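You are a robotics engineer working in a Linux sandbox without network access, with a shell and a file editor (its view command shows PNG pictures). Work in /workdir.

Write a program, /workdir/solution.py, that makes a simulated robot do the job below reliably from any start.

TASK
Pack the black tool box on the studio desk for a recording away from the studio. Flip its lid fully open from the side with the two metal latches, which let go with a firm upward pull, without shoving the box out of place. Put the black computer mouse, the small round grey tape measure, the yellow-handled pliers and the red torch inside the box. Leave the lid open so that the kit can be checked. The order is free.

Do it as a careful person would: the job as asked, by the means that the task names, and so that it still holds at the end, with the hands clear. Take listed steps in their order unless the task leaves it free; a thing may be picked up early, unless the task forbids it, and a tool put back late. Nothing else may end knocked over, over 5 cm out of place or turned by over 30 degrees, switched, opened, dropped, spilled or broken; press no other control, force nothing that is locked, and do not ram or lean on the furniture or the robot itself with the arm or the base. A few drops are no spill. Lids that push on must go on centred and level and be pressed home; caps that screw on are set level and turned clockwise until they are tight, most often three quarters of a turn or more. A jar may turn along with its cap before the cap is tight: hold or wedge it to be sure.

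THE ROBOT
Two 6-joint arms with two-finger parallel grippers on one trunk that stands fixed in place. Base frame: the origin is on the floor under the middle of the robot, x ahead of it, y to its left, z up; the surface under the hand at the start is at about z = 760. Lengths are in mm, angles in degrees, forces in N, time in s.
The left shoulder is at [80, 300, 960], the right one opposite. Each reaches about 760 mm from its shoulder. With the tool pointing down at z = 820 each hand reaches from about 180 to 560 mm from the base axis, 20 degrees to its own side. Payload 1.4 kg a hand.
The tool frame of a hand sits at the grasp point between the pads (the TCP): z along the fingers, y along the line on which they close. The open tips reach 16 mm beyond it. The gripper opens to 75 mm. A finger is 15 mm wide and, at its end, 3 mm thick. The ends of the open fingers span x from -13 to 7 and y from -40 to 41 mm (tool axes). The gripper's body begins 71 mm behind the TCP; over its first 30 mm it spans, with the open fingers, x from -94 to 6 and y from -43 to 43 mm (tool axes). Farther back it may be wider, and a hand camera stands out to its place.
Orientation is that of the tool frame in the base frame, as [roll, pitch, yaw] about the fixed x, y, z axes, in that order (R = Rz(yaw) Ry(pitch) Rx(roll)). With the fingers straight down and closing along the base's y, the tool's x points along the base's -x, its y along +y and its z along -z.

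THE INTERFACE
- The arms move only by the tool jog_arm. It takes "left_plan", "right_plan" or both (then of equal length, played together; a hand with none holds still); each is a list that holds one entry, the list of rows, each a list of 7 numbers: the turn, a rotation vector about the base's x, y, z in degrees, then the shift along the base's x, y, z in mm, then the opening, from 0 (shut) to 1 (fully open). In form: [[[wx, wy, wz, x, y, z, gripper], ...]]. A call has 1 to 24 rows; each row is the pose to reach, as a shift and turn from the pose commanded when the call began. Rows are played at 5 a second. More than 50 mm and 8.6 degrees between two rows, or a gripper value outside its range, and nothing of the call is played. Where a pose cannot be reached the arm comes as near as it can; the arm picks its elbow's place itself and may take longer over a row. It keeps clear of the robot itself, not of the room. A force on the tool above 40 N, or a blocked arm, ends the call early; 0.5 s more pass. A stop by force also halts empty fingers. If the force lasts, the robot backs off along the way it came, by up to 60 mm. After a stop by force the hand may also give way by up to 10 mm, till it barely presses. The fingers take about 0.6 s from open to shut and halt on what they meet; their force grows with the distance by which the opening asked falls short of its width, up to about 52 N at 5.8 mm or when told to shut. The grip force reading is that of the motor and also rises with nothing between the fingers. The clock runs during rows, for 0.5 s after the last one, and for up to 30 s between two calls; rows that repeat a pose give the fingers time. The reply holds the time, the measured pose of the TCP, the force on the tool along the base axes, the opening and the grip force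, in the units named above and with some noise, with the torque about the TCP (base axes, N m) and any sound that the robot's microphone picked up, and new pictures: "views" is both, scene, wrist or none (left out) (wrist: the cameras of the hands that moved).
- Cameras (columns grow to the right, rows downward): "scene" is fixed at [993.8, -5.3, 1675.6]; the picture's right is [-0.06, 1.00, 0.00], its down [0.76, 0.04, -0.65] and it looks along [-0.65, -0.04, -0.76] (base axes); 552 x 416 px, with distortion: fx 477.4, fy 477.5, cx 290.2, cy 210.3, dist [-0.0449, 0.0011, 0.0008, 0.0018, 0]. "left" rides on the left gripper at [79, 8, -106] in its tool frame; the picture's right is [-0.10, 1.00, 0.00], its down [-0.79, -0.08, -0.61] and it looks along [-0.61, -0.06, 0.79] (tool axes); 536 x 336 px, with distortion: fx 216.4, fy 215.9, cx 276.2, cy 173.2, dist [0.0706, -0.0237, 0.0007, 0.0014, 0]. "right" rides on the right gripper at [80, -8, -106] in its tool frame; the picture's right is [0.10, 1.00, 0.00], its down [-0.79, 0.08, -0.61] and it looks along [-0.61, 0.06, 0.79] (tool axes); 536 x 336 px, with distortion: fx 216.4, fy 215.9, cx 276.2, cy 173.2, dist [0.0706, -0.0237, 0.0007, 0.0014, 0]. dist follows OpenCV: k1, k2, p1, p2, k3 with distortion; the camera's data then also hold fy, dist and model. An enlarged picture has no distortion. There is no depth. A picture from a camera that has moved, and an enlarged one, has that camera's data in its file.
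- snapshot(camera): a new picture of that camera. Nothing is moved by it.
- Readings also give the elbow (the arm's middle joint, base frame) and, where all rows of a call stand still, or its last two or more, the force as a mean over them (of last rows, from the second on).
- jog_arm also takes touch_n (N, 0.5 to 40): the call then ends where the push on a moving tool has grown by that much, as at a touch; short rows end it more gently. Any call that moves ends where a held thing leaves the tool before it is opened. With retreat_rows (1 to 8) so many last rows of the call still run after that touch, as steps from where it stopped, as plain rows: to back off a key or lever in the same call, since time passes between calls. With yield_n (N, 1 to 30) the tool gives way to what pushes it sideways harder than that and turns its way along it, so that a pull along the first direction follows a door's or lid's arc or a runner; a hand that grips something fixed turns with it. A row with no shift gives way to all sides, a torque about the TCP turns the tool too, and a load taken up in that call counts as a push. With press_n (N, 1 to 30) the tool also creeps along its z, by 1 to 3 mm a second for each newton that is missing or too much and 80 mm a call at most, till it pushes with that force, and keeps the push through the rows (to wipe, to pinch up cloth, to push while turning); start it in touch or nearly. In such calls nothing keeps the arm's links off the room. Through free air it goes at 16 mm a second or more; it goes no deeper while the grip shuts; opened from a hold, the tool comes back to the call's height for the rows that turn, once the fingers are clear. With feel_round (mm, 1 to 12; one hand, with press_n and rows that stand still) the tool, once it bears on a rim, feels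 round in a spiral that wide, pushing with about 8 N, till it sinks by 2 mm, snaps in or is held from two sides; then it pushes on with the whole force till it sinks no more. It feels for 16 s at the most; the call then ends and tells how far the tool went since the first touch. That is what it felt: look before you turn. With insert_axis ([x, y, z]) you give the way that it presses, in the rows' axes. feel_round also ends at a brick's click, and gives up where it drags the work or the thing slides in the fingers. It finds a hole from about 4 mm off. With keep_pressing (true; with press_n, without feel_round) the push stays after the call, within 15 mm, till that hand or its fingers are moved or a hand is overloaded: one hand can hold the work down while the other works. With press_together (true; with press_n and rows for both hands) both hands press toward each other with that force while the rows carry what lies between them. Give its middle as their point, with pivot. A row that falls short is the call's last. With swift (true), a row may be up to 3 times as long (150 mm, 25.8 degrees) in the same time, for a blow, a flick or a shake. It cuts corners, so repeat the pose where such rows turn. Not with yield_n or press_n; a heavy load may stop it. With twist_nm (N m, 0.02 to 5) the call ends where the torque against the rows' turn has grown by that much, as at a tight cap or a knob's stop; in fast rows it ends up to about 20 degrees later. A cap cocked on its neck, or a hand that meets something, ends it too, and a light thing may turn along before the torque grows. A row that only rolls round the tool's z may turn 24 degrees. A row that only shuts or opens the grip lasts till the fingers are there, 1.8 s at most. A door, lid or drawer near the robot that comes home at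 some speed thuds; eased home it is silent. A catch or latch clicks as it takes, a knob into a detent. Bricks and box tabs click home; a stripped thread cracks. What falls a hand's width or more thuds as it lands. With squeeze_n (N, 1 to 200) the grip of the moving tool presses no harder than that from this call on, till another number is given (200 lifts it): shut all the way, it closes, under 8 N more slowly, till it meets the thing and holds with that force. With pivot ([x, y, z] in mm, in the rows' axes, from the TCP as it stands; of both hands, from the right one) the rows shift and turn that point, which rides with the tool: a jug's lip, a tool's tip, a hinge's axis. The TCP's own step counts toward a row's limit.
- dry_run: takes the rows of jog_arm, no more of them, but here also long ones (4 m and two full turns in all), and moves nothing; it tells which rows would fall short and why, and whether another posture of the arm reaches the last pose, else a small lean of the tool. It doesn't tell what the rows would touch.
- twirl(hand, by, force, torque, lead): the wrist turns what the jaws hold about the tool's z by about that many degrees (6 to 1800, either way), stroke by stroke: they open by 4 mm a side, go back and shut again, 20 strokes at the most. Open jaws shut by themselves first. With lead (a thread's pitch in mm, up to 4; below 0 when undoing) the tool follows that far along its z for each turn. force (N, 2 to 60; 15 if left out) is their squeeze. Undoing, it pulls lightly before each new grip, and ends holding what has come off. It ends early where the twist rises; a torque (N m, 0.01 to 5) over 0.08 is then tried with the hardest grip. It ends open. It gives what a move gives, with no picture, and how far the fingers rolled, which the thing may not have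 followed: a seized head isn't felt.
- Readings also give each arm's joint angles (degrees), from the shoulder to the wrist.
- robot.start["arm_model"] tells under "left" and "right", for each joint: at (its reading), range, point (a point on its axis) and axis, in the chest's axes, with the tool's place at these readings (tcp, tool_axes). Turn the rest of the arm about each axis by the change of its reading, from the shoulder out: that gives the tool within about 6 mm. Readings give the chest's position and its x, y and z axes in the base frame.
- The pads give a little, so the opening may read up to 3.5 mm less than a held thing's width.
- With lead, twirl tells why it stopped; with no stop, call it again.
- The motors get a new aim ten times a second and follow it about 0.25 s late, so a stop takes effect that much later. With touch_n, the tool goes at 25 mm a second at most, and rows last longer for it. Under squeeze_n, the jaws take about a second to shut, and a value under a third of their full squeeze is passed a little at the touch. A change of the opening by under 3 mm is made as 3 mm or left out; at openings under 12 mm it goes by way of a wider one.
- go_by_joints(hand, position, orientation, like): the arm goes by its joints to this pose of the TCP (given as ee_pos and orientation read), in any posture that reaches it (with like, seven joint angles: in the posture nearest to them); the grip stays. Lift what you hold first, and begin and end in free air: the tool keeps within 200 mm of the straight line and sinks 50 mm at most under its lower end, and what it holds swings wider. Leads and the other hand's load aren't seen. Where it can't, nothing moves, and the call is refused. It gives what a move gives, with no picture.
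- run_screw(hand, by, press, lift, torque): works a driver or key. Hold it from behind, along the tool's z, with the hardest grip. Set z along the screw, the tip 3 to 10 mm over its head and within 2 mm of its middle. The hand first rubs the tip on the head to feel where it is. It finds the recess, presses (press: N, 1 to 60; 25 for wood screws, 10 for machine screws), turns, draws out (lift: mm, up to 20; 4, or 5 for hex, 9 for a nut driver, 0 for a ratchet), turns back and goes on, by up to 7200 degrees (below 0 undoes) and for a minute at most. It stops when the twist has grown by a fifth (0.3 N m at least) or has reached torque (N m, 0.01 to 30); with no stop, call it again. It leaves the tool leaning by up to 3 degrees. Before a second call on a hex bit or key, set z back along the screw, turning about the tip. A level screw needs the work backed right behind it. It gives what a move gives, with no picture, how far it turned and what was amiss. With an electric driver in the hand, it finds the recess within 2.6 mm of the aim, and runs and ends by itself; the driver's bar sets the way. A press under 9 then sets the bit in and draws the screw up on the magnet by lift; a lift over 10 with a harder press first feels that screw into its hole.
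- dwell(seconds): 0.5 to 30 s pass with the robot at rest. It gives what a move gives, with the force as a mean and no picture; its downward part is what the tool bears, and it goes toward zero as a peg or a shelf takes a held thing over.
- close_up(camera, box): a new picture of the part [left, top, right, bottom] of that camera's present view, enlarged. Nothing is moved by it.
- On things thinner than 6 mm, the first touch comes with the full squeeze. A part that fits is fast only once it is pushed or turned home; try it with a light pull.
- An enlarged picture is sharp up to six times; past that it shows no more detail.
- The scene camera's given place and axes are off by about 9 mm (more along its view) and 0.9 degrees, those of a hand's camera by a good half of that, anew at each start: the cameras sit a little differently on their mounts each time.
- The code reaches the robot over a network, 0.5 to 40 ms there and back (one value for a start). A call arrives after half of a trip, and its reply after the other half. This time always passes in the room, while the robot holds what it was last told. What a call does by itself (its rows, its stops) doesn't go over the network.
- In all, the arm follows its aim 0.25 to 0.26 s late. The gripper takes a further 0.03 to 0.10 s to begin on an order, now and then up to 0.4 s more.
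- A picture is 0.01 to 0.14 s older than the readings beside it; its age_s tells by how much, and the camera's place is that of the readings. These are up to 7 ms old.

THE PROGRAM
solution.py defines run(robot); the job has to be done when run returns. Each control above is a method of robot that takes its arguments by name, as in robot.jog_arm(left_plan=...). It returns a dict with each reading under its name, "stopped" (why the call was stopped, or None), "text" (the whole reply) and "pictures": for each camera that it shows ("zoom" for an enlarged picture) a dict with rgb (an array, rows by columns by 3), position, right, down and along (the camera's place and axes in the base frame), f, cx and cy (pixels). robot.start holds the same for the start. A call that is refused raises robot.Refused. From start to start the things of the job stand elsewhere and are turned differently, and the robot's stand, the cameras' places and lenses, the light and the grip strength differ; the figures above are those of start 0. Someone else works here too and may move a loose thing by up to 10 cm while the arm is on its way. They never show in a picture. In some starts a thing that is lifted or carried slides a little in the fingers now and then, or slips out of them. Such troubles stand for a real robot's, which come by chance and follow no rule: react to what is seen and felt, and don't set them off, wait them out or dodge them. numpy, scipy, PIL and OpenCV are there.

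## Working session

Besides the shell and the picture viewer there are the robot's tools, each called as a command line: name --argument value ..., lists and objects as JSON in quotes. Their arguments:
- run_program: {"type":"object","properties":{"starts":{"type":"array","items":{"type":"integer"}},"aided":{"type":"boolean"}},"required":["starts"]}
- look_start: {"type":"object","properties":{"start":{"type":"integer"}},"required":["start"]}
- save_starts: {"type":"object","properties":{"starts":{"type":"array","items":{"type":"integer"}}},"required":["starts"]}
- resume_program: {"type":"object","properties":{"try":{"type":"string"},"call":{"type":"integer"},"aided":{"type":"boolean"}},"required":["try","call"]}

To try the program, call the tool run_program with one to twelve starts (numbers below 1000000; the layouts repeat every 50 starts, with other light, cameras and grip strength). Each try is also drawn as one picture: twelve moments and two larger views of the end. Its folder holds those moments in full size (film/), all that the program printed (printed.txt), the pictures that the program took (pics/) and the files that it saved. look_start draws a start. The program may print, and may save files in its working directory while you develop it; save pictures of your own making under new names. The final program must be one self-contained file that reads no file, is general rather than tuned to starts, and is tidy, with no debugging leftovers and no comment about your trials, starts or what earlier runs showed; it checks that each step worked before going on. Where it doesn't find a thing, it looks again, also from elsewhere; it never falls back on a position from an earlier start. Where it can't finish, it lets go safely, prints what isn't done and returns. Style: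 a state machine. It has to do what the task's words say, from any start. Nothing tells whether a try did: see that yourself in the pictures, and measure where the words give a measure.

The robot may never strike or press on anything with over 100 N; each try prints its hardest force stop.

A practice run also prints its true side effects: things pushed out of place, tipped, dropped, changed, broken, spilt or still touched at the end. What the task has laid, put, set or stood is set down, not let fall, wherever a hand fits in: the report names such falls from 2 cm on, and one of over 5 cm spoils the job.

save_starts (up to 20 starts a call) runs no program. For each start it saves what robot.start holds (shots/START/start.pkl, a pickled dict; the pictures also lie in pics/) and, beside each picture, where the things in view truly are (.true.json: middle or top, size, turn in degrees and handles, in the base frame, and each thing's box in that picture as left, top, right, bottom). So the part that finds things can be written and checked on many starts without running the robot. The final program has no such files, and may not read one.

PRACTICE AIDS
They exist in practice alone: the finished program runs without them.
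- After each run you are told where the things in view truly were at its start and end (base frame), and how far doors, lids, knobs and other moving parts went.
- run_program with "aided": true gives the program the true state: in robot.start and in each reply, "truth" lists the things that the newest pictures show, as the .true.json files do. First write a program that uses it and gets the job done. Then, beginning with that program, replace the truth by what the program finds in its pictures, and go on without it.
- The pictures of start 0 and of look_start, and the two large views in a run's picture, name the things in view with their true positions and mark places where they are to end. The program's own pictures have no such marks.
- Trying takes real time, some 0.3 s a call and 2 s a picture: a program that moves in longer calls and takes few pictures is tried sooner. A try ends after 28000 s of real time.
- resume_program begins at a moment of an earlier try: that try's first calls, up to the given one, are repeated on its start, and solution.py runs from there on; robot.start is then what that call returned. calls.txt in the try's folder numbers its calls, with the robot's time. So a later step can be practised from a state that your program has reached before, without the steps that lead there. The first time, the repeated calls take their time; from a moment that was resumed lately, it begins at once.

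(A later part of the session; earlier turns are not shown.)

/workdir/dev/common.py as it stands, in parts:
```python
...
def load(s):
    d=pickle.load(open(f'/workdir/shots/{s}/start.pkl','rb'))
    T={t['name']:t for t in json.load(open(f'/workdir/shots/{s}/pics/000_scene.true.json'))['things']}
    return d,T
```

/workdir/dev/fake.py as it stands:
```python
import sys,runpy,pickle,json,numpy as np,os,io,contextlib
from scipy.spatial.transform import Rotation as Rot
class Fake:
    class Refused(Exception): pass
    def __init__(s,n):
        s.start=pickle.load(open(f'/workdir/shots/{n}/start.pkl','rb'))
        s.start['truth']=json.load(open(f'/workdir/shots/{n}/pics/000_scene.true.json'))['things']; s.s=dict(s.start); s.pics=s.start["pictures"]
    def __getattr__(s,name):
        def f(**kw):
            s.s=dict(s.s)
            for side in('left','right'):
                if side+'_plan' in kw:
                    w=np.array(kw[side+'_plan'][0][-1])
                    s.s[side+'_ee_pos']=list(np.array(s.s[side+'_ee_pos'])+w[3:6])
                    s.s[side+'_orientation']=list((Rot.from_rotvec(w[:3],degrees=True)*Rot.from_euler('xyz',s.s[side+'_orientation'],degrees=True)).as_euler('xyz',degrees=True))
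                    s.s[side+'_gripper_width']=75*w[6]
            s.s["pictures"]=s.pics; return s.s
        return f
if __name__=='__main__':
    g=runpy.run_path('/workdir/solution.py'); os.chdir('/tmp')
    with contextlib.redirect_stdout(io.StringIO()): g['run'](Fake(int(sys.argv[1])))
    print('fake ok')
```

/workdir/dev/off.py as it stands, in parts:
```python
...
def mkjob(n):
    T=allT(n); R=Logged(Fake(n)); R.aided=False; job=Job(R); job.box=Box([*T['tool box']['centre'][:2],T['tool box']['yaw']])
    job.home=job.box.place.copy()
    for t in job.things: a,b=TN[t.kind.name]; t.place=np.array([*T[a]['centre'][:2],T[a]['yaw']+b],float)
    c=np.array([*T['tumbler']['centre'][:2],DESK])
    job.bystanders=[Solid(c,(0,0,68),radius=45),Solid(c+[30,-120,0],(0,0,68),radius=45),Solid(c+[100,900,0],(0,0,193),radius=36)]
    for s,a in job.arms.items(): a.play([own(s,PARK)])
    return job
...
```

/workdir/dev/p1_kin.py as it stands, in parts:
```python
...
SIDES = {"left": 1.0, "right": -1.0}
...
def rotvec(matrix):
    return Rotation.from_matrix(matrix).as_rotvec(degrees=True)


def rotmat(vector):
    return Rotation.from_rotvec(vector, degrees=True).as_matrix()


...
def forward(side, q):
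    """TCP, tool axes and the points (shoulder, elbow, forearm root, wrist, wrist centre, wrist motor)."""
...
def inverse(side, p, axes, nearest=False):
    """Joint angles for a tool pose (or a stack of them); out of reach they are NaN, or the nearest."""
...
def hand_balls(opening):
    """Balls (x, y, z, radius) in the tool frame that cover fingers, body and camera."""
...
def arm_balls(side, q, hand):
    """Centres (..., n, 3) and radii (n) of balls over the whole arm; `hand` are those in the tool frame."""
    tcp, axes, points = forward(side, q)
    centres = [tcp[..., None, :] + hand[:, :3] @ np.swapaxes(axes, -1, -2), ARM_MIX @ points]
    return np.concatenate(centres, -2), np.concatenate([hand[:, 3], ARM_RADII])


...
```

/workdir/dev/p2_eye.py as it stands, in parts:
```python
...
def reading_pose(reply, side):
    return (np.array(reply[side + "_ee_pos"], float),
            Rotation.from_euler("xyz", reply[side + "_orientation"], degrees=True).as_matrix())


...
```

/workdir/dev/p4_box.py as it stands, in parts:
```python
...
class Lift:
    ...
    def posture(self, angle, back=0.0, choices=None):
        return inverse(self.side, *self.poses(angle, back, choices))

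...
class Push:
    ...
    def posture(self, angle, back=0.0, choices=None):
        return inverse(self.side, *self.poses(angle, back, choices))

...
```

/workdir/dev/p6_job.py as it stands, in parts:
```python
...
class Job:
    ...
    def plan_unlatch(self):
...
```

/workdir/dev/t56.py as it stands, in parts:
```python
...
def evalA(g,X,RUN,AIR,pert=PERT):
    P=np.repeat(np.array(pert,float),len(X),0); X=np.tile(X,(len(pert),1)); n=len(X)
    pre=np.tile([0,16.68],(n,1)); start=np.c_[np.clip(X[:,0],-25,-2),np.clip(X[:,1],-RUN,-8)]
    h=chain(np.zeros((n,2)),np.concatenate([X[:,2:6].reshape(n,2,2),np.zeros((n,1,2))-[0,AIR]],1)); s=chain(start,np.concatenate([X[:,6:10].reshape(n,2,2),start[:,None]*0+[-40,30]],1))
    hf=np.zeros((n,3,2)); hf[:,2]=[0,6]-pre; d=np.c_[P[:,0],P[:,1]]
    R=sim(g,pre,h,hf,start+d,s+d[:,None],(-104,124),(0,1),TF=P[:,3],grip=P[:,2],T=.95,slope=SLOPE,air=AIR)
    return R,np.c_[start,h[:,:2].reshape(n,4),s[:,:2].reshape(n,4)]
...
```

View /workdir/runs/043_start16/film.png

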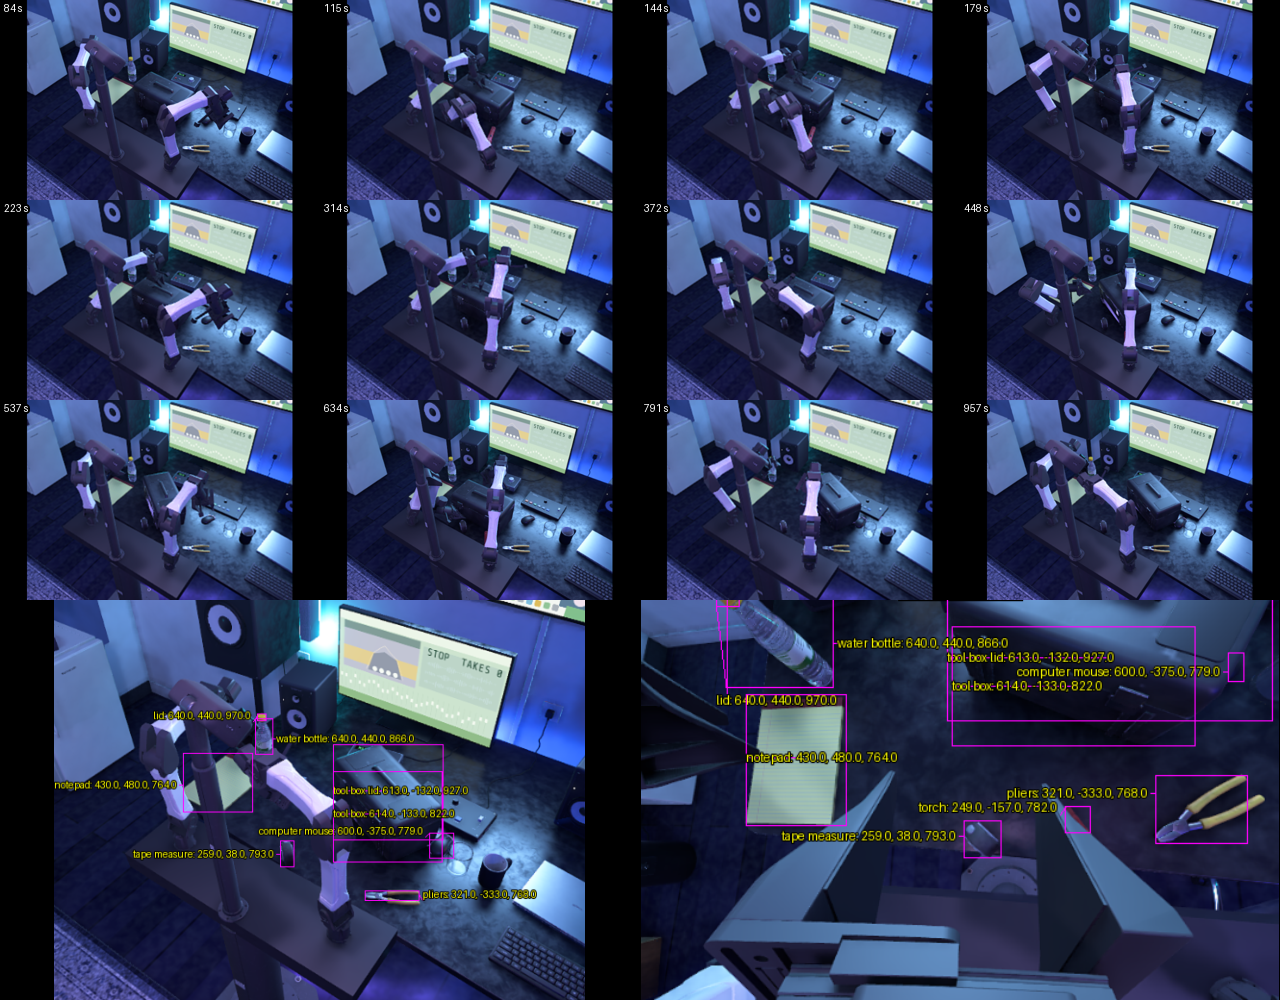

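```bash
cd /workdir/dev; python3 - <<'EOF'
import pickle,numpy as np
s,log=pickle.load(open('../runs/043_start16/log.pkl','rb'))
for c in (128,129,130,134,144,145,148,149):
    n,k,r=log[c-100]
    print(c,r['stopped'],r['left_joint angles'] if 'left_joint angles' in r else '', r['right_ee_pos'],r['left_ee_pos'])
    print('   ',[l[:420] for l in r['text'].split('\n') if not l.startswith(('left_','right_','chest','t:'))][:3])
EOF
```

```text
128 None [19.7, 33.2, 0.0, 57.4, 71.3, 74.1, 109.9] [278.1, -436.6, 1113.1] [496.1, 53.3, 1031.0]
    ["left joints allow a turn about the tool's z of: [50.0, 0.0]"]
129 None [36.8, 34.4, 0.0, 46.0, 86.3, 92.0, 51.4] [278.1, -436.6, 1113.1] [386.8, 19.9, 1036.8]
    ['left hand out of reach, approached as far as the arm can: row 12 (row 12: joint 4 at its end (1 is at the shoulder); short by 4.0 mm and 3.0 degrees)', "left joints allow a turn about the tool's z of: [0.0, -60.0]"]
130 None [37.0, 34.4, 0.0, 46.0, 86.4, 92.4, 50.2] [278.1, -436.6, 1113.1] [386.5, 20.8, 1036.6]
    ['left hand out of reach, approached as far as the arm can: row 1 (row 1: joint 4 at its end (1 is at the shoulder); short by 6.0 mm and 7.0 degrees)', "left joints allow a turn about the tool's z of: [0.0, -60.0]"]
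134 None [36.5, 34.2, 0.0, 46.1, 86.3, 91.7, 50.1] [382.4, -151.8, 1131.1] [387.1, 22.4, 1037.4]
    ['left hand out of reach, approached as far as the arm can: row 1 (row 1: joint 4 at its end (1 is at the shoulder); short by 15.0 mm and 5.0 degrees)', "left joints allow a turn about the tool's z of: [0.0, -60.0]"]
144 None [-3.4, -17.3, 0.0, 133.6, 28.3, 69.5, 117.6] [482.9, -125.6, 1184.8] [394.5, 225.2, 993.0]
    ['left hand out of reach, approached as far as the arm can: row 23 (row 23: joint 6 at its end (1 is at the shoulder); short by 7.0 mm and 7.0 degrees)', "left joints allow a turn about the tool's z of: [250.0, 0.0]"]
145 None [-3.9, -17.4, 0.0, 133.8, 28.2, 69.3, 117.5] [482.9, -125.6, 1184.8] [394.5, 227.3, 992.7]
    ['left hand out of reach, approached as far as the arm can: row 1 (row 1: joint 6 at its end (1 is at the shoulder); short by 5.0 mm and 4.0 degrees)', "left joints allow a turn about the tool's z of: [250.0, 0.0]"]
148 None [-4.1, -17.4, 0.0, 133.9, 28.0, 69.1, 117.5] [325.7, 41.6, 928.7] [394.7, 227.8, 992.8]
    ['left hand out of reach, approached as far as the arm can: row 1 (row 1: joint 6 at its end (1 is at the shoulder); short by 23.0 mm and 4.0 degrees)', "left joints allow a turn about the tool's z of: [250.0, 0.0]"]
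149 None [1.9, -17.5, 0.0, 135.5, 29.2, 74.6, 114.2] [325.7, 41.6, 928.7] [378.1, 206.5, 971.3]
    ["left joints allow a turn about the tool's z of: [240.0, 0.0]"]
```

```bash
cd /workdir/dev; python3 - <<'EOF'
import pickle,numpy as np,glob,re,collections
seen=collections.OrderedDict()
for f in sorted(glob.glob('../runs/0[2-4]*/log.pkl')):
    try: s,log=pickle.load(open(f,'rb'))
    except Exception as e: continue
    for i,(n,k,r) in enumerate(log):
        for l in ([r['stopped']] if r.get('stopped') else [])+[l for l in r.get('text','').split('\n') if not l.startswith(('left_','right_','chest','t:'))]:
            key=re.sub(r'left|right','S',re.sub(r'-?[\d.]+','#',l))[:150]
            seen.setdefault(key,[]).append((f.split('/')[2],i,l))
for k,v in seen.items():
    if 'joints allow' in k or 'picture' in k or 'pics' in k: continue
    print(len(v),sorted({x[0][:3] for x in v})[-6:],v[-1][2][:400])
EOF
```

```text
10 ['021', '026', '033', '036'] stopped in row 2 (right hand): the arm was blocked; the commanded pose is now the measured one
454 ['026', '033', '036', '037', '042', '043'] stops so far: 1
34 ['024', '026', '038', '039', '040', '041'] stopped in row 2 (left hand): the force on the tool passed its limit at 40 N (the readings are from after the stop); the commanded pose is now the measured one
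510 ['024', '026', '038', '039', '040', '041'] stops so far: 2, the hardest at 40 N
16 ['026', '042'] right hand out of reach, approached as far as the arm can: row 1 (row 1: the arm would meet the other arm; short by 12.0 mm and 2.0 degrees)
25 ['026', '042', '043'] right hand out of reach, approached as far as the arm can: row 9 (row 9: joint 6 at its end (1 is at the shoulder); short by 11.0 mm and 3.0 degrees)
11 ['026', '043'] right hand out of reach, approached as far as the arm can: row 2 (row 2: the arm can't take that pose from this posture; short by 22.0 mm and 4.0 degrees)
1 ['026'] right hand out of reach, approached as far as the arm can: row 1 (row 1: the arm is stretched; short by 17.0 mm and 0.0 degrees)
2 ['026', '043'] heard: click
374 ['038', '039', '040', '041', '042', '043'] taken
2 ['029'] 2.13 times; it has an f, cx and cy of its own
14 ['033', '034', '036', '039', '042', '043'] stopped in row 5 (right hand): the held thing left the tool; the commanded pose is now the measured one
8 ['032', '036', '042', '043'] the left forearm leant on something, up to 16 N
2 ['042'] stopped in row 3 (right hand): the arm was blocked (forearm on the other arm); the commanded pose is now the measured one
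5 ['042', '043'] left hand out of reach, approached as far as the arm can: row 1 (row 1: joint 3, 4 at its end (1 is at the shoulder); short by 6.0 mm and 4.0 degrees)
3 ['043'] left hand out of reach, approached as far as the arm can: row 1 (row 1: the arm would meet the robot's body; short by 28.0 mm and 3.0 degrees)
2 ['043'] stopped in row 15 (left hand): the arm was blocked (hand on something outside); the commanded pose is now the measured one
```

```bash
cd /workdir/dev; cat > t58.py <<'EOF'
# replay the aim bookkeeping from a log: prints reading - assumed aim after each jog
from off import *
run,base=sys.argv[1],int(sys.argv[2]); a,b=int(sys.argv[3]),int(sys.argv[4])
s,log=pickle.load(open('../runs/%s/log.pkl'%run,'rb'))
aim={side:reading_pose(s,side) for side in SIDES}
for i,(n,k,r) in enumerate(log):
    c=i+1+base
    if n!='jog_arm': continue
    out=[]
    for side in SIDES:
        if side+'_plan' in k:
            row=np.array(k[side+'_plan'][0][-1]); aim[side]=aim[side][0]+row[3:6],rotmat(row[:3])@aim[side][1]
        p=reading_pose(r,side)
        if r['stopped']: aim[side]=p
        out.append('%s%s %s %.1f F%s'%(side[0],'*' if side+'_plan' in k else ' ',(p[0]-aim[side][0]).round().astype(int),np.linalg.norm(rotvec(p[1]@aim[side][1].T)),np.round(r[side+'_force']).astype(int)))
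    ex=[l[:160] for l in r['text'].split('\n') if 'out of reach' in l or 'leant' in l or l.startswith('stopped')]
    if a<=c<=b: print(c,*out,*ex)
EOF
python3 t58.py 042_start16 48 68 98 | cut -c1-260
```

```text
68 l* [-11  19 -81] 14.7 F[ -6   2 -19] r  [-3  3 -3] 0.6 F[ 1  2 -1]
69 l* [ -9  19 -81] 14.9 F[ 11  -4 -10] r  [-3  3 -3] 0.6 F[ 1  3 -2]
70 l  [-10  19 -82] 14.9 F[ -1   0 -15] r* [-4  2  3] 0.7 F[-2 -2  2]
71 l  [-10  19 -82] 14.9 F[ -2   1 -17] r* [-4  2  3] 1.1 F[-2 -4  2]
73 l* [0 0 0] 0.0 F[-7  2 -4] r* [0 0 0] 0.0 F[ 0 -2 -1] left hand out of reach, approached as far as the arm can: row 2 (row 2: the arm would meet the other arm; short by 13.0 mm and 2.0 degrees) right hand out of reach, approached as far as the arm can: row 
75 l  [0 0 0] 0.0 F[-2  2 -1] r* [ 2  1 -4] 0.2 F[2 4 0]
76 l* [22  3 37] 7.9 F[3 3 9] r  [ 1  1 -4] 0.2 F[ 2  4 -1]
77 l* [35  3 36] 10.7 F[5 2 8] r  [ 1  1 -4] 0.2 F[1 3 0]
78 l* [44  2 32] 11.9 F[6 2 5] r  [ 1  1 -4] 0.2 F[ 2  3 -1]
79 l* [45  5 15] 10.2 F[8 2 1] r  [ 1  1 -4] 0.2 F[ 2  3 -1]
80 l* [45  7 12] 9.9 F[8 1 1] r  [ 1  1 -4] 0.2 F[2 3 0]
81 l* [45  8 11] 10.0 F[9 1 0] r  [ 1  1 -4] 0.2 F[ 1  3 -1]
82 l* [44  9 11] 9.9 F[ 4  3 -1] r  [ 1  1 -4] 0.2 F[ 0  4 -1]
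83 l* [44  9 11] 9.9 F[4 4 0] r  [ 1  1 -4] 0.2 F[ 1  4 -1]
84 l* [44  9 11] 9.9 F[ 5  3 -2] r  [ 1  1 -4] 0.2 F[ 1  4 -1]
85 l* [  0   5 -16] 2.6 F[-2  2 -4] r  [ 1  1 -4] 0.2 F[ 0  3 -1]
86 l* [  3  15 -61] 9.4 F[10 -3 -4] r  [ 1  1 -4] 0.2 F[ 2  3 -1]
87 l* [-2  2 -9] 1.5 F[-2  2 -3] r  [ 1  1 -4] 0.2 F[ 1  3 -1]
88 l* [ 1 -3  2] 0.5 F[ 2 -2  1] r  [ 1  1 -3] 0.2 F[ 1  2 -1]
90 l* [ 1 -4 -5] 0.8 F[4 0 2] r  [ 1  1 -3] 0.2 F[ 1  3 -1]
92 l  [ 1 -4 -5] 0.8 F[2 1 2] r* [ 2  0 -3] 0.6 F[ 2 -3 -4]
94 l* [ 0 -1 -7] 1.6 F[ 0  1 -2] r  [ 2  0 -3] 0.5 F[ 1  0 -2]
95 l* [ 0  0 -6] 1.0 F[ 2 -1  4] r  [ 2  0 -3] 0.4 F[ 1  0 -2]
97 l  [ 0 -1 -5] 0.7 F[1 1 1] r* [ 1  0 -5] 1.3 F[-2  0 -5]
```

```bash
cd /workdir/dev; python3 t58.py 043_start16 99 100 130 | cut -c1-230; python3 t58.py 042_start16 48 99 104 | cut -c1-200;  python3 - <<'EOF'
import pickle
s,log=pickle.load(open('/workdir/runs/042_start16/log.pkl','rb'))
print(log[73-49][2]['text'][:900])
for j in s['arm_model']['left']['joints'] if 'joints' in s['arm_model']['left'] else []: print(j)
EOF
```

```text
101 l  [0 0 0] 0.1 F[ 1 -1  0] r* [ 2 -1  3] 1.2 F[3 2 2]
102 l  [0 0 1] 0.1 F[0 1 0] r* [ 0 -2  2] 0.8 F[ 3 -1  4]
103 l* [ 0 -2  8] 1.6 F[-8  2 -4] r  [ 0 -2  2] 1.0 F[2 0 0]
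104 l* [-1 -2  9] 1.1 F[ 2 -2  1] r  [ 0 -2  2] 1.0 F[0 1 1]
105 l* [-1 -3 11] 1.2 F[-3  0  0] r  [-1 -2  2] 1.0 F[0 0 0]
106 l* [-1 -2  8] 1.5 F[-7  1 -2] r  [-1 -2  2] 1.0 F[1 0 0]
107 l* [ 0 -1  7] 1.3 F[ 3 -1  1] r  [-1 -2  2] 1.0 F[1 0 0]
108 l* [0 1 8] 1.2 F[ 8 -1  5] r  [-1 -2  2] 1.0 F[1 0 0]
109 l* [ 4 -3 19] 2.0 F[ 2 -1  4] r  [-1 -2  2] 1.0 F[1 0 1]
110 l* [12 -8 35] 5.3 F[ 5 -1  9] r  [-1 -2  2] 1.0 F[0 0 1]
111 l* [13 -9 35] 6.2 F[4 0 8] r  [-1 -2  2] 1.0 F[ 1 -1  0]
112 l* [ -1  23 -72] 13.2 F[  6  -1 -11] r  [-1 -2  2] 1.0 F[ 1 -1  1]
113 l* [ 11  24 -64] 11.9 F[  6   1 -11] r  [-1 -2  2] 1.0 F[0 0 1]
115 l* [21 -5 21] 6.6 F[-7  4 -4] r  [-1 -2  2] 1.0 F[1 0 0]
116 l* [-1 -1  2] 1.8 F[ 2 -1  1] r  [-1 -2  2] 1.0 F[ 1  1 -1]
117 l* [ 1 -4  6] 1.6 F[ 3 -2  2] r  [-1 -2  2] 1.0 F[1 0 0]
118 l* [ 1 -4  6] 1.6 F[-2  0 -1] r  [-1 -2  2] 1.0 F[2 0 1]
119 l* [-1 -3 12] 1.1 F[-8  3 -2] r  [-1 -2  2] 1.0 F[1 1 0]
120 l* [-2 -4 10] 1.3 F[0 0 1] r  [-1 -2  2] 1.0 F[0 1 1]
121 l* [-1 -3  8] 1.1 F[-2  0  0] r  [-1 -2  2] 1.0 F[1 0 0]
122 l* [ 0 -3  6] 1.1 F[ 3 -3  2] r  [-1 -2  2] 0.9 F[0 1 0]
123 l* [0 0 7] 1.1 F[ 7 -1  5] r  [-1 -2  2] 0.9 F[0 0 0]
124 l* [ 4 -2 18] 1.7 F[-2  0  2] r  [-1 -2  2] 0.9 F[ 0 -1  1]
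125 l* [ 5 -7 31] 3.5 F[-9  3  2] r  [-1 -2  2] 0.9 F[0 0 0]
126 l* [ 5 -7 31] 3.5 F[-4  3  4] r  [-1 -2  2] 0.9 F[0 0 0]
127 l* [ 6 -8 35] 4.4 F[0 0 0] r  [-1 -2  2] 0.9 F[0 1 0] left hand out of reach, approached as far as the arm can: row 1 (row 1: the arm can't take that pose from this posture; short by 0.0 mm and 5.0 degrees)
128 l* [ 2 -2  0] 3.7 F[-4  1 -2] r  [-1 -2  2] 0.9 F[1 0 1]
129 l* [ 90 -44 -42] 103.9 F[ 5 -2  1] r  [-1 -2  2] 0.9 F[-1  0  0] left hand out of reach, approached as far as the arm can: row 12 (row 12: joint 4 at its end (1 is at the shoulder); short by 4.0 mm and 3.0 degrees)
130 l* [142 -29 -93] 170.5 F[ 4 -2  2] r  [-1 -2  2] 0.9 F[1 0 0] left hand out of reach, approached as far as the arm can: row 1 (row 1: joint 4 at its end (1 is at the shoulder); short by 6.0 mm and 7.0 degrees)
t: 132.4
left_ee_pos: [553.6, 54.7, 1021.9]
left_orientation: [-161.8, -13.9, -93.8]
left_force: [-6.7, 2.3, -3.7]
left_torque: [0.15, -0.3, 0.11]
left_gripper_width: 17.2
left_grasp_force: 58.2
left_joint angles: [19.9, 47.5, 0.0, 34.1, 76.9, 82.3, 109.8]
left_elbow: [262.2, 226.9, 1138.0]
left hand out of reach, approached as far as the arm can: row 2 (row 2: the arm would meet the other arm; short by 13.0 mm and 2.0 degrees)
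right_ee_pos: [413.2, 60.7, 997.5]
right_orientation: [-96.7, 5.9, -97.1]
right_force: [-0.5, -1.6, -0.9]
right_torque: [-0.01, -0.01, 0.03]
right_gripper_width: 0.0
right_grasp_force: 44.4
right_joint angles: [65.3, 36.4, 0.0, 97.1, -23.2, 160.6, -64.8]
right_elbow: [134.0, -139.0, 1172.0]
right hand out of reach, approached as far as the arm can: row 2 (row 2: the arm would meet the other arm; short by 9.0 mm and 1.0 degrees)
left joints allow a turn about the t
```

```bash
cd /workdir/dev; python3 - <<'EOF'
import pickle,numpy as np,glob
for f in sorted(glob.glob('../runs/0[3-4]*/log.pkl')):
    s,log=pickle.load(open(f,'rb'))
    for i,(n,k,r) in enumerate(log):
        ls=[l[:150] for l in r.get('text','').split('\n') if 'leant' in l]
        if ls: print(f.split('/')[2],i,[x for x in k if x!='views'],ls,r['stopped'] and r['stopped'][:70])
print([(j['range']) for j in s['arm_model']['left']['joints']] if 'joints' in s['arm_model']['left'] else s['arm_model']['left'])
EOF
cat off.py; cat t54.py
```

```text
032_start16 128 ['right_plan'] ['the right forearm leant on something, up to 6 N'] None
032_start16 130 ['right_plan'] ['the right forearm leant on something, up to 9 N'] None
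036_start16 63 ['right_plan', 'squeeze_n'] ['the right forearm leant on something, up to 5 N'] None
042_start16 24 ['left_plan', 'right_plan', 'swift'] ['the right forearm leant on something, up to 15 N'] stopped in row 3 (right hand): the arm was blocked (forearm on the oth
042_start16 185 ['left_plan', 'squeeze_n'] ['the left forearm leant on something, up to 11 N'] None
042_start16 187 ['right_plan'] ['the left forearm leant on something, up to 5 N'] None
042_start16 189 ['left_plan', 'squeeze_n'] ['the left forearm leant on something, up to 8 N'] None
043_start16 253 ['left_plan', 'squeeze_n'] ['the left forearm leant on something, up to 16 N'] stopped in row 15 (left hand): the arm was blocked (hand on something 
{'at': [0.3, 7.89, 0.0, 118.3, 53.49, 89.74, -0.28], 'range': [[-148.0, 173.0], [-88.0, 118.0], [0.0, 0.0], [2.0, 175.0], [-88.0, 88.0], [2.0, 178.0], [-118.0, 118.0]], 'point': [[60.0, 300.0, -40.9], [80.0, 299.9, 0.0], [80.0, 299.9, 0.0], [116.2, 299.7, 261.5], [349.4, 298.4, 165.3], [389.3, 298.3, 91.5], [350.0, 298.3, 56.0]], 'axis': [[0.0, 0.0, -1.0], [0.0053, 1.0, 0.0], [0.0, 0.0, 0.0], [0.0053, 1.0, 0.0], [0.0053, 1.0, 0.0], [1.0, -0.0053, 0.0056], [-0.0056, 0.0045, 1.0]], 'slides': [False, False, False, False, False, False, False], 'tcp': [306.8, 298.2, -75.3], 'tool_axes': [[-0.9999, 0.0102, -0.0057], [0.0102, 0.9999, -0.0044], [0.0056, -0.0045, -1.0]]}
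# offline planning with the truth:  from off import *;  job=mkjob(layout)
import sys,os,json,pickle,time
for f in ('p1_kin.py','p2_eye.py','p2b_cal.py','p2c_find.py','p3_arm.py','p4_box.py','p5_things.py','p6_job.py','tail_log.py'): exec(open('/workdir/dev/'+f).read())
sys.path.insert(0,'/workdir/dev')
from fake import Fake
def allT(s):
    A={}
    for c in ['left','right','scene']:
        for t in json.load(open(f'/workdir/shots/{s%50}/pics/000_{c}.true.json'))['things']: A[t['name']]=t
    return A
TN={'mouse':('computer mouse',90),'tape measure':('tape measure',0),'torch':('torch',0),'pliers':('pliers',0)}
def mkjob(n):
    T=allT(n); R=Logged(Fake(n)); R.aided=False; job=Job(R); job.box=Box([*T['tool box']['centre'][:2],T['tool box']['yaw']])
    job.home=job.box.place.copy()
    for t in job.things: a,b=TN[t.kind.name]; t.place=np.array([*T[a]['centre'][:2],T[a]['yaw']+b],float)
    c=np.array([*T['tumbler']['centre'][:2],DESK])
    job.bystanders=[Solid(c,(0,0,68),radius=45),Solid(c+[30,-120,0],(0,0,68),radius=45),Solid(c+[100,900,0],(0,0,193),radius=36)]
    for s,a in job.arms.items(): a.play([own(s,PARK)])
    return job
def typ(job):
    y=wrap(job.box.place[2]); return 'A' if -135<y<-45 else 'B' if 45<y<135 else 'C'
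from off import *
for n in map(int,sys.argv[1:]):
    t=time.time(); job=mkjob(n); l,b=job.plan_unlatch()
    print(n,typ(job),job.box.place.round().astype(int),l.side[0],l.choice[1:3].round().astype(int),round(l.value),type(b).__name__[0],b.choice.round().astype(int),round(b.value),'torque %.1f'%(17*abs(wrist_levers(l.side,l.posture(0),UP)).max()),'%.0fs'%(time.time()-t),flush=True)
```

```bash
cd /workdir/dev; cat > t59.py <<'EOF'
from off import *
def near(run,i):
    s,log=pickle.load(open('../runs/%s/log.pkl'%run,'rb')); r=log[i][2]
    B={}
    for side in SIDES:
        q=inverse(side,*reading_pose(r,side),nearest=True); c,rad=arm_balls(side,q,hand_balls(r[side+'_gripper_width'])); B[side]=c,rad; print(side,q,r[side+'_joint angles'],forward(side,q)[2].round().astype(int).tolist())
    d=np.linalg.norm(B['left'][0][:,None]-B['right'][0],axis=-1)-B['left'][1][:,None]-B['right'][1]
    for k in np.argsort(d.ravel())[:3]:
        a,b=np.unravel_index(k,d.shape); print('  ',a,b,round(d[a,b]),B['left'][0][a],B['right'][0][b])
near('042_start16',24); near('042_start16',22); near('036_start16',63); near('036_start16',62); near('042_start16',185); near('042_start16',187)
EOF
python3 t59.py; ls ../runs/042_start16/film
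```

```text
left [ -19.8   47.5   34.1   76.9   -7.6 -109.7] [19.9, 47.5, 0.0, 34.1, 76.9, 82.3, 109.8] [[79, 293, 960], [262, 227, 1138], [254, 230, 1198], [482, 148, 1234], [507, 139, 1165], [581, 112, 1195]]
right [ 65.3  36.5  97.1 -23.1 -70.6 -64.7] [65.3, 36.4, 0.0, 97.1, -23.2, 160.6, -64.8] [[68, -282, 960], [134, -139, 1172], [151, -102, 1216], [225, 60, 1047], [254, 123, 1021], [267, 149, 1100]]
   38 50 8 [ 262.   227.1 1138.3] [ 266.7  149.2 1100.1]
   37 50 21 [ 225.3  240.3 1102.6] [ 266.7  149.2 1100.1]
   37 49 37 [ 225.3  240.3 1102.6] [ 261.2  137.2 1064.6]
left [ -21.3   47.7   36.7   83.2   -6.9 -110.2] [21.3, 47.8, 0.0, 36.4, 83.3, 83.0, 110.2] [[79, 293, 960], [260, 222, 1138], [255, 224, 1198], [482, 136, 1222], [497, 130, 1149], [573, 100, 1168]]
right [ 66.6  52.7  97.8 -27.5 -71.2 -65.8] [66.6, 52.7, 0.0, 97.7, -27.4, 161.2, -65.8] [[68, -282, 960], [151, -89, 1120], [172, -41, 1149], [220, 70, 936], [244, 127, 896], [262, 169, 966]]
   36 50 70 [ 187.7  250.2 1066.7] [262.4 168.8 966.4]
   37 50 77 [ 224.1  236.1 1102.3] [262.4 168.8 966.4]
   35 50 81 [ 151.4  264.4 1031.1] [262.4 168.8 966.4]
left [ 28.3 -11.1  90.3  73.   -0.4  -1.8] [-28.3, -11.2, 0.0, 90.3, 73.0, 89.7, 1.8] [[78, 309, 960], [33, 285, 1219], [23, 280, 1278], [235, 394, 1324], [265, 410, 1259], [330, 446, 1298]]
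right [ 15.6  30.8  81.9 -43.2 -24.2  45.7] [15.6, 30.8, 0.0, 81.9, -43.2, 114.1, 45.7] [[79, -295, 960], [210, -258, 1187], [232, -252, 1242], [450, -191, 1148], [516, -173, 1174], [488, -181, 1252]]
   38 38 493 [  32.7  285.3 1219. ] [ 209.6 -258.3 1186.7]
   37 38 494 [  41.7  290.1 1167.2] [ 209.6 -258.3 1186.7]
   37 37 494 [  41.7  290.1 1167.2] [ 183.5 -265.5 1141.4]
left [ 28.3 -11.1  90.2  73.1  -0.4  -1.8] [-28.3, -11.2, 0.0, 90.3, 73.0, 89.7, 1.8] [[78, 309, 960], [33, 285, 1219], [23, 280, 1278], [235, 394, 1324], [265, 410, 1259], [330, 446, 1298]]
right [ 37.8  61.1  82.  -83.5 -41.7  67.1] [37.8, 61.1, 0.0, 82.0, -83.6, 131.8, 67.0] [[76, -288, 960], [258, -146, 1088], [296, -117, 1124], [413, -27, 928], [463, 12, 965], [430, -14, 1038]]
   0 34 337 [ 315.8  407.1 1080.1] [531.6 131.7 982.1]
   2 34 337 [ 322.   410.6 1083.9] [531.6 131.7 982.1]
   4 34 340 [ 311.3  403.6 1093. ] [531.6 131.7 982.1]
left [-68.4   3.7  93.6  73.1  13.  100.6] [68.5, 3.7, 0.0, 93.6, 73.1, 103.0, -100.5] [[67, 281, 960], [74, 265, 1223], [76, 258, 1283], [166, 32, 1252], [170, 21, 1179], [201, -56, 1193]]
right [  43.7   43.7  136.   -87.7   16.3 -119.5] [43.7, 43.7, 0.0, 135.9, -87.7, 73.8, -119.5] [[74, -286, 960], [206, -160, 1151], [250, -119, 1151], [251, -118, 906], [304, -67, 904], [306, -65, 987]]
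   50 39 15 [ 200.7  -56.1 1192.9] [ 249.9 -118.8 1151.1]
   1 50 26 [ 269.2  -19.6 1023.9] [306.4 -64.9 987.5]
   3 50 28 [ 261.7  -21.4 1021.9] [306.4 -64.9 987.5]
left [-68.5   3.7  93.5  73.2  13.  100.6] [68.5, 3.7, 0.0, 93.6, 73.1, 103.0, -100.5] [[67, 281, 960], [74, 265, 1223], [76, 258, 1283], [166, 32, 1252], [170, 21, 1179], [201, -56, 1193]]
right [  43.7   43.7  136.   -87.7   16.3 -119.5] [43.7, 43.7, 0.0, 135.9, -87.7, 73.8, -119.5] [[74, -286, 960], [206, -160, 1151], [250, -119, 1151], [251, -118, 906], [304, -67, 904], [306, -65, 987]]
   50 39 15 [ 200.6  -56.2 1193. ] [ 249.9 -118.8 1151.1]
   1 50 26 [ 269.1  -19.7 1024. ] [306.4 -64.9 987.5]
   3 50 28 [ 261.6  -21.5 1022. ] [306.4 -64.9 987.5]
00_0s.png
01_29s.png
02_60s.png
03_95s.png
04_121s.png
05_140s.png
06_162s.png
07_242s.png
08_307s.png
09_378s.png
10_437s.png
11_543s.png
```

```bash
cd /workdir/dev; cat sim3.py; cat t56.py; sed -n 228,233p p6_job.py
```

```text
from off import *
from sim2 import jac, holdq, K, C
def cr(r,f): return r[:,0]*f[:,1]-r[:,1]*f[:,0]
def perp(r): return np.stack([-r[:,1],r[:,0]],1)
class Rig:
    def __init__(s,box,hs,hq,ss,sq):
        B=box.frame[1][:,1:].T; s.Mh,Jh3,_=jac(hs,hq); s.Ms,_,Js3=jac(ss,sq); s.Jh=B@Jh3; s.Js=B@Js3
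        s.big_s=np.vstack([np.linalg.solve(Js3[:,:3],B.T),np.zeros((3,2))]); s.big_h=np.vstack([np.linalg.solve(Jh3[:,:3],B.T),np.zeros((3,2))])
        s.fing=unit(B@forward(hs,hq)[1][:,2]); s.Jh3,s.Js3=Jh3,Js3
def sim(rig,pre,hrows,hforce,start,srows,point,normal,TF=.1,grip=30.,T=None,mu=.25,mud=.33,kc=6000.,trace=False,slope=0.,air=0.):
    """pre (n,2) N; hrows (n,k,2) mm big-joint offsets; hforce (n,k,2) extra N as joint lead; start (n,2), srows (n,k,2) mm from the touch point"""
    n,k=hrows.shape[:2]; T=T or .2*k+.4; dt=4e-4; T0=.12; one=np.ones(n); TF=TF*one; grip=grip*one; mud=mud*one
    Jh,Js=rig.Jh,rig.Js; Mhi,Msi=np.linalg.inv(rig.Mh),np.linalg.inv(rig.Ms)
    H=np.concatenate([np.zeros((n,1,6)),hrows@rig.big_h.T/1000+hforce@Jh/K],1); S=np.concatenate([start[:,None],srows],1)@rig.big_s.T/1000
    mb,ml=1.2,.5; m=mb+ml; zc=(mb*.045+ml*.16)/m; Ib=mb*.0062; I=Ib+mb*(zc-.045)**2+ml*(.0045+(.16-zc)**2)
    x=np.zeros((n,2)); th=np.zeros(n); v=np.zeros((n,2)); w=np.zeros(n); qh=np.zeros((n,6)); vh=qh.copy(); qs=S[:,0].copy(); vs=qh.copy(); cs=qs.copy(); ch=qh.copy(); slip=np.zeros(n)
    point=np.array(point,float)/1000*one[:,None]; n0=unit(normal); f_=rig.fing; l_=np.array([-f_[1],f_[0]]); out=[]; onbody=point[:,1]<.124
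    def at(p):
        p=np.asarray(p); a,b=p[...,0],p[...,1]-zc; r=np.stack([c*a-s*b,s*a+c*b],1); return r,x+r+[0,zc]-p,v+w[:,None]*perp(r)
    Wh=np.linalg.pinv(rig.Jh3.T); Ws=np.linalg.pinv(rig.Js3.T); stick=np.zeros((2,n)); gone=np.zeros(n,bool); fw=0
    for i in range(int((T+T0)/dt)):
        t=i*dt-T0; u=min(max(t,0)/.2,k-1e-6); j=int(u); u-=j
        ch+=(H[:,j]*(1-u)+H[:,j+1]*u-ch)*(dt/TF)[:,None]; cs+=(S[:,j]*(1-u)+S[:,j+1]*u-cs)*(dt/TF)[:,None]
        c,s=np.cos(th),np.sin(th); F=np.zeros((n,2)); F[:,1]=-m*9.81
        r,d,vel=at((0,.191)); e=qh@Jh.T-d; ev=vh@Jh.T-vel
        along=15000*(e@f_-slip)+60*ev@f_+pre@f_; lim=np.clip(along,-grip,grip*3); slip+=(along-lim)/15000*.3
        alive=slip>-.012; fh=(lim[:,None]*f_+(15000*e@l_+60*ev@l_+pre@l_)[:,None]*l_)*alive[:,None]; F+=fh; Tq=cr(r,fh)
        rh=at((.106,.124))[0]; ext=0; desk=0
        for a,y in enumerate((-.095,.095)):
            r,d,vel=at((y,0)); N=np.maximum(0,-40000*(d[:,1]+air/1000)-120*vel[:,1])*(d[:,1]+air/1000<0)
            stick[a]=np.clip(stick[a]-20000*vel[:,0]*dt,-mud*N,mud*N); f=np.stack([np.clip(stick[a]-60*vel[:,0],-mud*N,mud*N),N],1); F+=f; Tq+=cr(r,f); ext=ext+cr(r-rh,f); desk=desk+N
        r,d,vel=at(point); nn=np.stack([c*n0[0]-s*n0[1],s*n0[0]+c*n0[1]],1); tt=perp(nn); e=qs@Js.T-d; pen=(e*nn).sum(1); off=(e*tt).sum(1); rel=vs@Js.T-vel
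        n2=nn*np.cos(np.radians(slope))-tt*np.sin(np.radians(slope)); t2=perp(n2); pen=(e*n2).sum(1)
        N=np.maximum(0,kc*pen+kc/85*(rel*n2).sum(1)*np.minimum(pen/3e-4,1))*(pen>0); fs=N[:,None]*(n2+mu*t2*np.tanh((rel*t2).sum(1)/.04)[:,None])
        if abs(n0[0])<.5:
            gone=np.where(pen>0,gone|(off>.004),False); fs=fs*~gone[:,None]; N=N*~gone
            W=np.maximum(0,-kc*off-kc/85*(rel*tt).sum(1)*np.minimum(-off/3e-4,1))*(off<0); fw=W[:,None]*(-tt+mu*nn*np.tanh((rel*nn).sum(1)/.04)[:,None]); rw=r+pen[:,None]*nn
            F+=fw; Tq+=cr(rw,fw); ext=ext+cr(rw-rh,fw)*(pen<-.001); onbody=False
        if abs(n0[0])>.5: r=r+off[:,None]*tt; onbody=point[:,1]+off*perp(n0[None])[0,1]<.124
        F+=fs; Tq+=cr(r,fs); ext=ext+cr(r-rh,fs)*onbody
        a=F/m; al=Tq/I; rb=at((0,.045))[0]; ab=a+al[:,None]*perp(rb)-w[:,None]**2*rb
        tau=-(Ib*al+cr(rb-rh,mb*(ab+[0,9.81]))-ext)
        toh=K*(ch-qh)-C*vh; tos=K*(cs-qs)-C*vs
        if t>0: out.append((tau,N,-np.degrees(th),1000*(x[:,0]+zc*s),1000*(x[:,1]+zc-zc*c),np.hypot(*fh.T),-1000*slip,np.linalg.norm((toh+pre@Jh)@Wh.T,axis=1),np.linalg.norm(tos@Ws.T,axis=1),np.hypot(*(vs@Js.T).T),1000*off,desk,np.degrees(abs(ch-qh+pre@Jh/K).max(1)),1000*qs@Js[1]))
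        v+=dt*a; w+=dt*al; x+=dt*v; th+=dt*w
        vh+=dt*(toh-(fh-pre)@Jh)@Mhi; qh+=dt*vh; vs+=dt*(tos-(fs+fw)@Js)@Msi; qs+=dt*vs
    o=dict(zip('tau N tilt y z Fh slip readh reads v off desk err sz'.split(),np.array(out).transpose(1,0,2)))
    def mean(ms):
        W=int(ms/.4); cs=np.cumsum(o['tau'],0); return (cs[W:]-cs[:-W])/W
    m50=mean(50); ip=m50.argmax(0)+125; ar=np.arange(n); hit=(o['N']>0).argmax(0)
    R=dict(m50=m50.max(0),m20=mean(20).max(0),m100=mean(100).max(0),tp=ip*dt,thit=hit*dt,v=o['v'][hit,ar],N=o['N'].max(0),slipp=o['slip'][ip,ar],slip=o['slip'].max(0),Fh=o['Fh'].max(0),readh=o['readh'].max(0),reads=o['reads'].max(0),tilt=o['tilt'].max(0),tiltp=o['tilt'][ip,ar],ymin=o['y'].min(0),ymax=o['y'].max(0),yend=o['y'][-1],z=o['z'].max(0),off=o['off'][hit,ar],err=o['err'].max(0),sz=o['sz'].min(0),szp=o['sz'][hit,ar],sztop=o['sz'].max(0))
    return (R,o) if trace else R
def show(R,i): return ' '.join('%s %s'%(k,('%.2f' if k in('m50','m20','m100','tp','thit','v') else '%.0f')%v[i]) for k,v in R.items())
def rig(n,lean,style=None):
    job=mkjob(n); style=style or Knock
    job.tries=0; style.LEAN,keep=lean,style.LEAN; lift,blow=job.plan_unlatch(); style.LEAN=keep
    l=holdq(job,lift.side,lean); print(n,'holder',lift.side,l.choice,round(l.value),type(blow).__name__,blow.choice,round(blow.value))
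    return Rig(job.box,lift.side,l.posture(0),blow.side,blow.stroke(blow.choice)[0])
if __name__=='__main__':
    for lean in (-20,-40):
        g=rig(7,lean); A=np.array
        cases=[(70,-70,0),(75,-70,20),(75,-70,30),(75,-20,30),(75,75,0),(75,75,30),(75,200,30)]; n=len(cases); d=A([.707,.707])
        t=time.time(); R=sim(g,A([[0,16.5]]*n),np.zeros((n,3,2)),A([[c[2]*d,(0,-11),(0,-11)] for c in cases]),A([[70.,0]]*n),A([[(-c[0],0),(-c[1],0),(-min(c[1],0),0)] for c in cases],float),(104,118),(-1,0)); print(time.time()-t)
        for i,c in enumerate(cases): print(c,show(R,i))
from t51 import *
PERT=((0,0,30,.1),(-5,5,32,.115),(4,-5,27,.085),(-5,-4,30,.09)); SLOPE=20.
def evalA(g,X,RUN,AIR,pert=PERT):
    P=np.repeat(np.array(pert,float),len(X),0); X=np.tile(X,(len(pert),1)); n=len(X)
    pre=np.tile([0,16.68],(n,1)); start=np.c_[np.clip(X[:,0],-25,-2),np.clip(X[:,1],-RUN,-8)]
    h=chain(np.zeros((n,2)),np.concatenate([X[:,2:6].reshape(n,2,2),np.zeros((n,1,2))-[0,AIR]],1)); s=chain(start,np.concatenate([X[:,6:10].reshape(n,2,2),start[:,None]*0+[-40,30]],1))
    hf=np.zeros((n,3,2)); hf[:,2]=[0,6]-pre; d=np.c_[P[:,0],P[:,1]]
    R=sim(g,pre,h,hf,start+d,s+d[:,None],(-104,124),(0,1),TF=P[:,3],grip=P[:,2],T=.95,slope=SLOPE,air=AIR)
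    return R,np.c_[start,h[:,:2].reshape(n,4),s[:,:2].reshape(n,4)]
if __name__=='__main__':
    N,lean,RUN,AIR=map(float,sys.argv[1:5]); Blow.RUN_UP=RUN-AIR; g=rig(int(N),lean,Flick); ex=lambda v,l:np.maximum(v-l,0)
    def f(X):
        R,Y=evalA(g,X,RUN,AIR); v=np.minimum(R['m50'],3.4)+.2*R['m50']-.03*ex(R['tilt'],22)-.02*ex(R['z'],15)-.015*ex(-R['ymin'],35)-.015*ex(R['ymax'],35)-.015*ex(abs(R['yend']),15)-.05*ex(R['slip'],4)-.02*ex(R['N'],75)-.05*ex(-R['sz'],RUN+6)-.01*ex(R['Fh'],40)
        return np.nan_to_num(v,nan=-9).reshape(4,-1).mean(0)-2e-3*abs(X-Y[:len(X)]).sum(1)-4e-4*abs(X[:,2:6]).sum(1)
    for x0 in ([-4,-RUN, 0,-40,0,0, 25,145-RUN,30,160],[-4,-RUN, 0,30,0,-80, -4,-RUN,25,145-RUN]):
        x=cma(f,np.array(x0,float),np.array([4,8]+[30]*4+[12,25]*2),gens=30,n=80); R,Y=evalA(g,x[None],RUN,AIR)
        print('run',RUN,'air',AIR,'f %.2f'%f(x[None])[0],'start',Y[0,:2].round(),'H',Y[0,2:6].round(),'S',Y[0,6:].round()); print('   ',show({k:R[k] for k in 'thit v N Fh tilt ymin ymax yend z sz szp sztop'.split()},0),'|',R['m50'].round(2).tolist(),flush=True)
                holder = arm.solids(lift.posture(0)) + arm.solids(lift.posture(lift.angle))
                plans.append((lift, style(self.box, arm.other.side, self.room() + holder)))
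        if not plans:
            raise Failed("the carry bar is out of reach")
        return max(plans, key=lambda plan: min(plan[0].value, 0) + plan[0].value + plan[1].value)
```

```bash
cd /workdir/dev; export OMP_NUM_THREADS=1 OPENBLAS_NUM_THREADS=1; cat > t60.py <<'EOF'
from t56 import *
job=mkjob(int(sys.argv[1])); lift,blow=job.plan_unlatch(); g=Rig(job.box,lift.side,lift.posture(0),blow.side,blow.posture((0,0)))
cases=[]
for h in ((0,-20,0,-36),(-25,-75,0,-20),(-48,-135,0,0)):
    for s2 in ((10,70),(10,110),(20,150),(30,200)): cases.append([-2,-52,*h,18,93,*s2])
X=np.array(cases,float); R,Y=evalA(g,X,52,36); n=len(X)
for i in range(n): print(X[i,2:6],X[i,8:],R['m50'][i::n].round(2).tolist(),'top',R['sztop'][i].round(),'tp',R['tp'][i].round(2),'y',R['ymin'][i].round(),R['ymax'][i].round(),R['yend'][i].round(),'tilt',R['tilt'][i].round(),'slip',R['slip'][i].round())
EOF
python3 t60.py 16
```

```text
[  0. -20.   0. -36.] [10. 70.] [2.57, 2.51, 2.57, 2.66] top 68.0 tp 0.29 y -66.0 2.0 -17.0 tilt 28.0 slip -0.0
[  0. -20.   0. -36.] [ 10. 110.] [2.6, 2.54, 2.6, 2.69] top 111.0 tp 0.29 y -53.0 1.0 -14.0 tilt 21.0 slip -0.0
[  0. -20.   0. -36.] [ 20. 150.] [2.63, 2.56, 2.63, 2.72] top 142.0 tp 0.29 y -55.0 1.0 -13.0 tilt 22.0 slip -0.0
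[  0. -20.   0. -36.] [ 30. 200.] [2.66, 2.59, 2.66, 2.76] top 186.0 tp 0.29 y -56.0 1.0 -13.0 tilt 22.0 slip -0.0
[-25. -75.   0. -20.] [10. 70.] [2.78, 2.68, 2.78, 2.85] top 63.0 tp 0.27 y -86.0 2.0 -14.0 tilt 34.0 slip -0.0
[-25. -75.   0. -20.] [ 10. 110.] [2.8, 2.69, 2.79, 2.86] top 106.0 tp 0.27 y -95.0 2.0 -76.0 tilt 33.0 slip -0.0
[-25. -75.   0. -20.] [ 20. 150.] [2.81, 2.71, 2.8, 2.87] top 139.0 tp 0.27 y -95.0 2.0 -38.0 tilt 33.0 slip -0.0
[-25. -75.   0. -20.] [ 30. 200.] [2.83, 2.72, 2.82, 2.89] top 186.0 tp 0.27 y -94.0 2.0 -13.0 tilt 33.0 slip -0.0
[ -48. -135.    0.    0.] [10. 70.] [2.91, 2.76, 2.89, 2.94] top 83.0 tp 0.26 y -28.0 3.0 0.0 tilt 13.0 slip -0.0
[ -48. -135.    0.    0.] [ 10. 110.] [2.92, 2.77, 2.9, 2.95] top 115.0 tp 0.26 y -27.0 2.0 -1.0 tilt 12.0 slip -0.0
[ -48. -135.    0.    0.] [ 20. 150.] [2.92, 2.77, 2.91, 2.96] top 146.0 tp 0.26 y -28.0 2.0 -3.0 tilt 13.0 slip -0.0
[ -48. -135.    0.    0.] [ 30. 200.] [2.93, 2.78, 2.91, 2.96] top 190.0 tp 0.26 y -29.0 2.0 -4.0 tilt 13.0 slip -0.0
```

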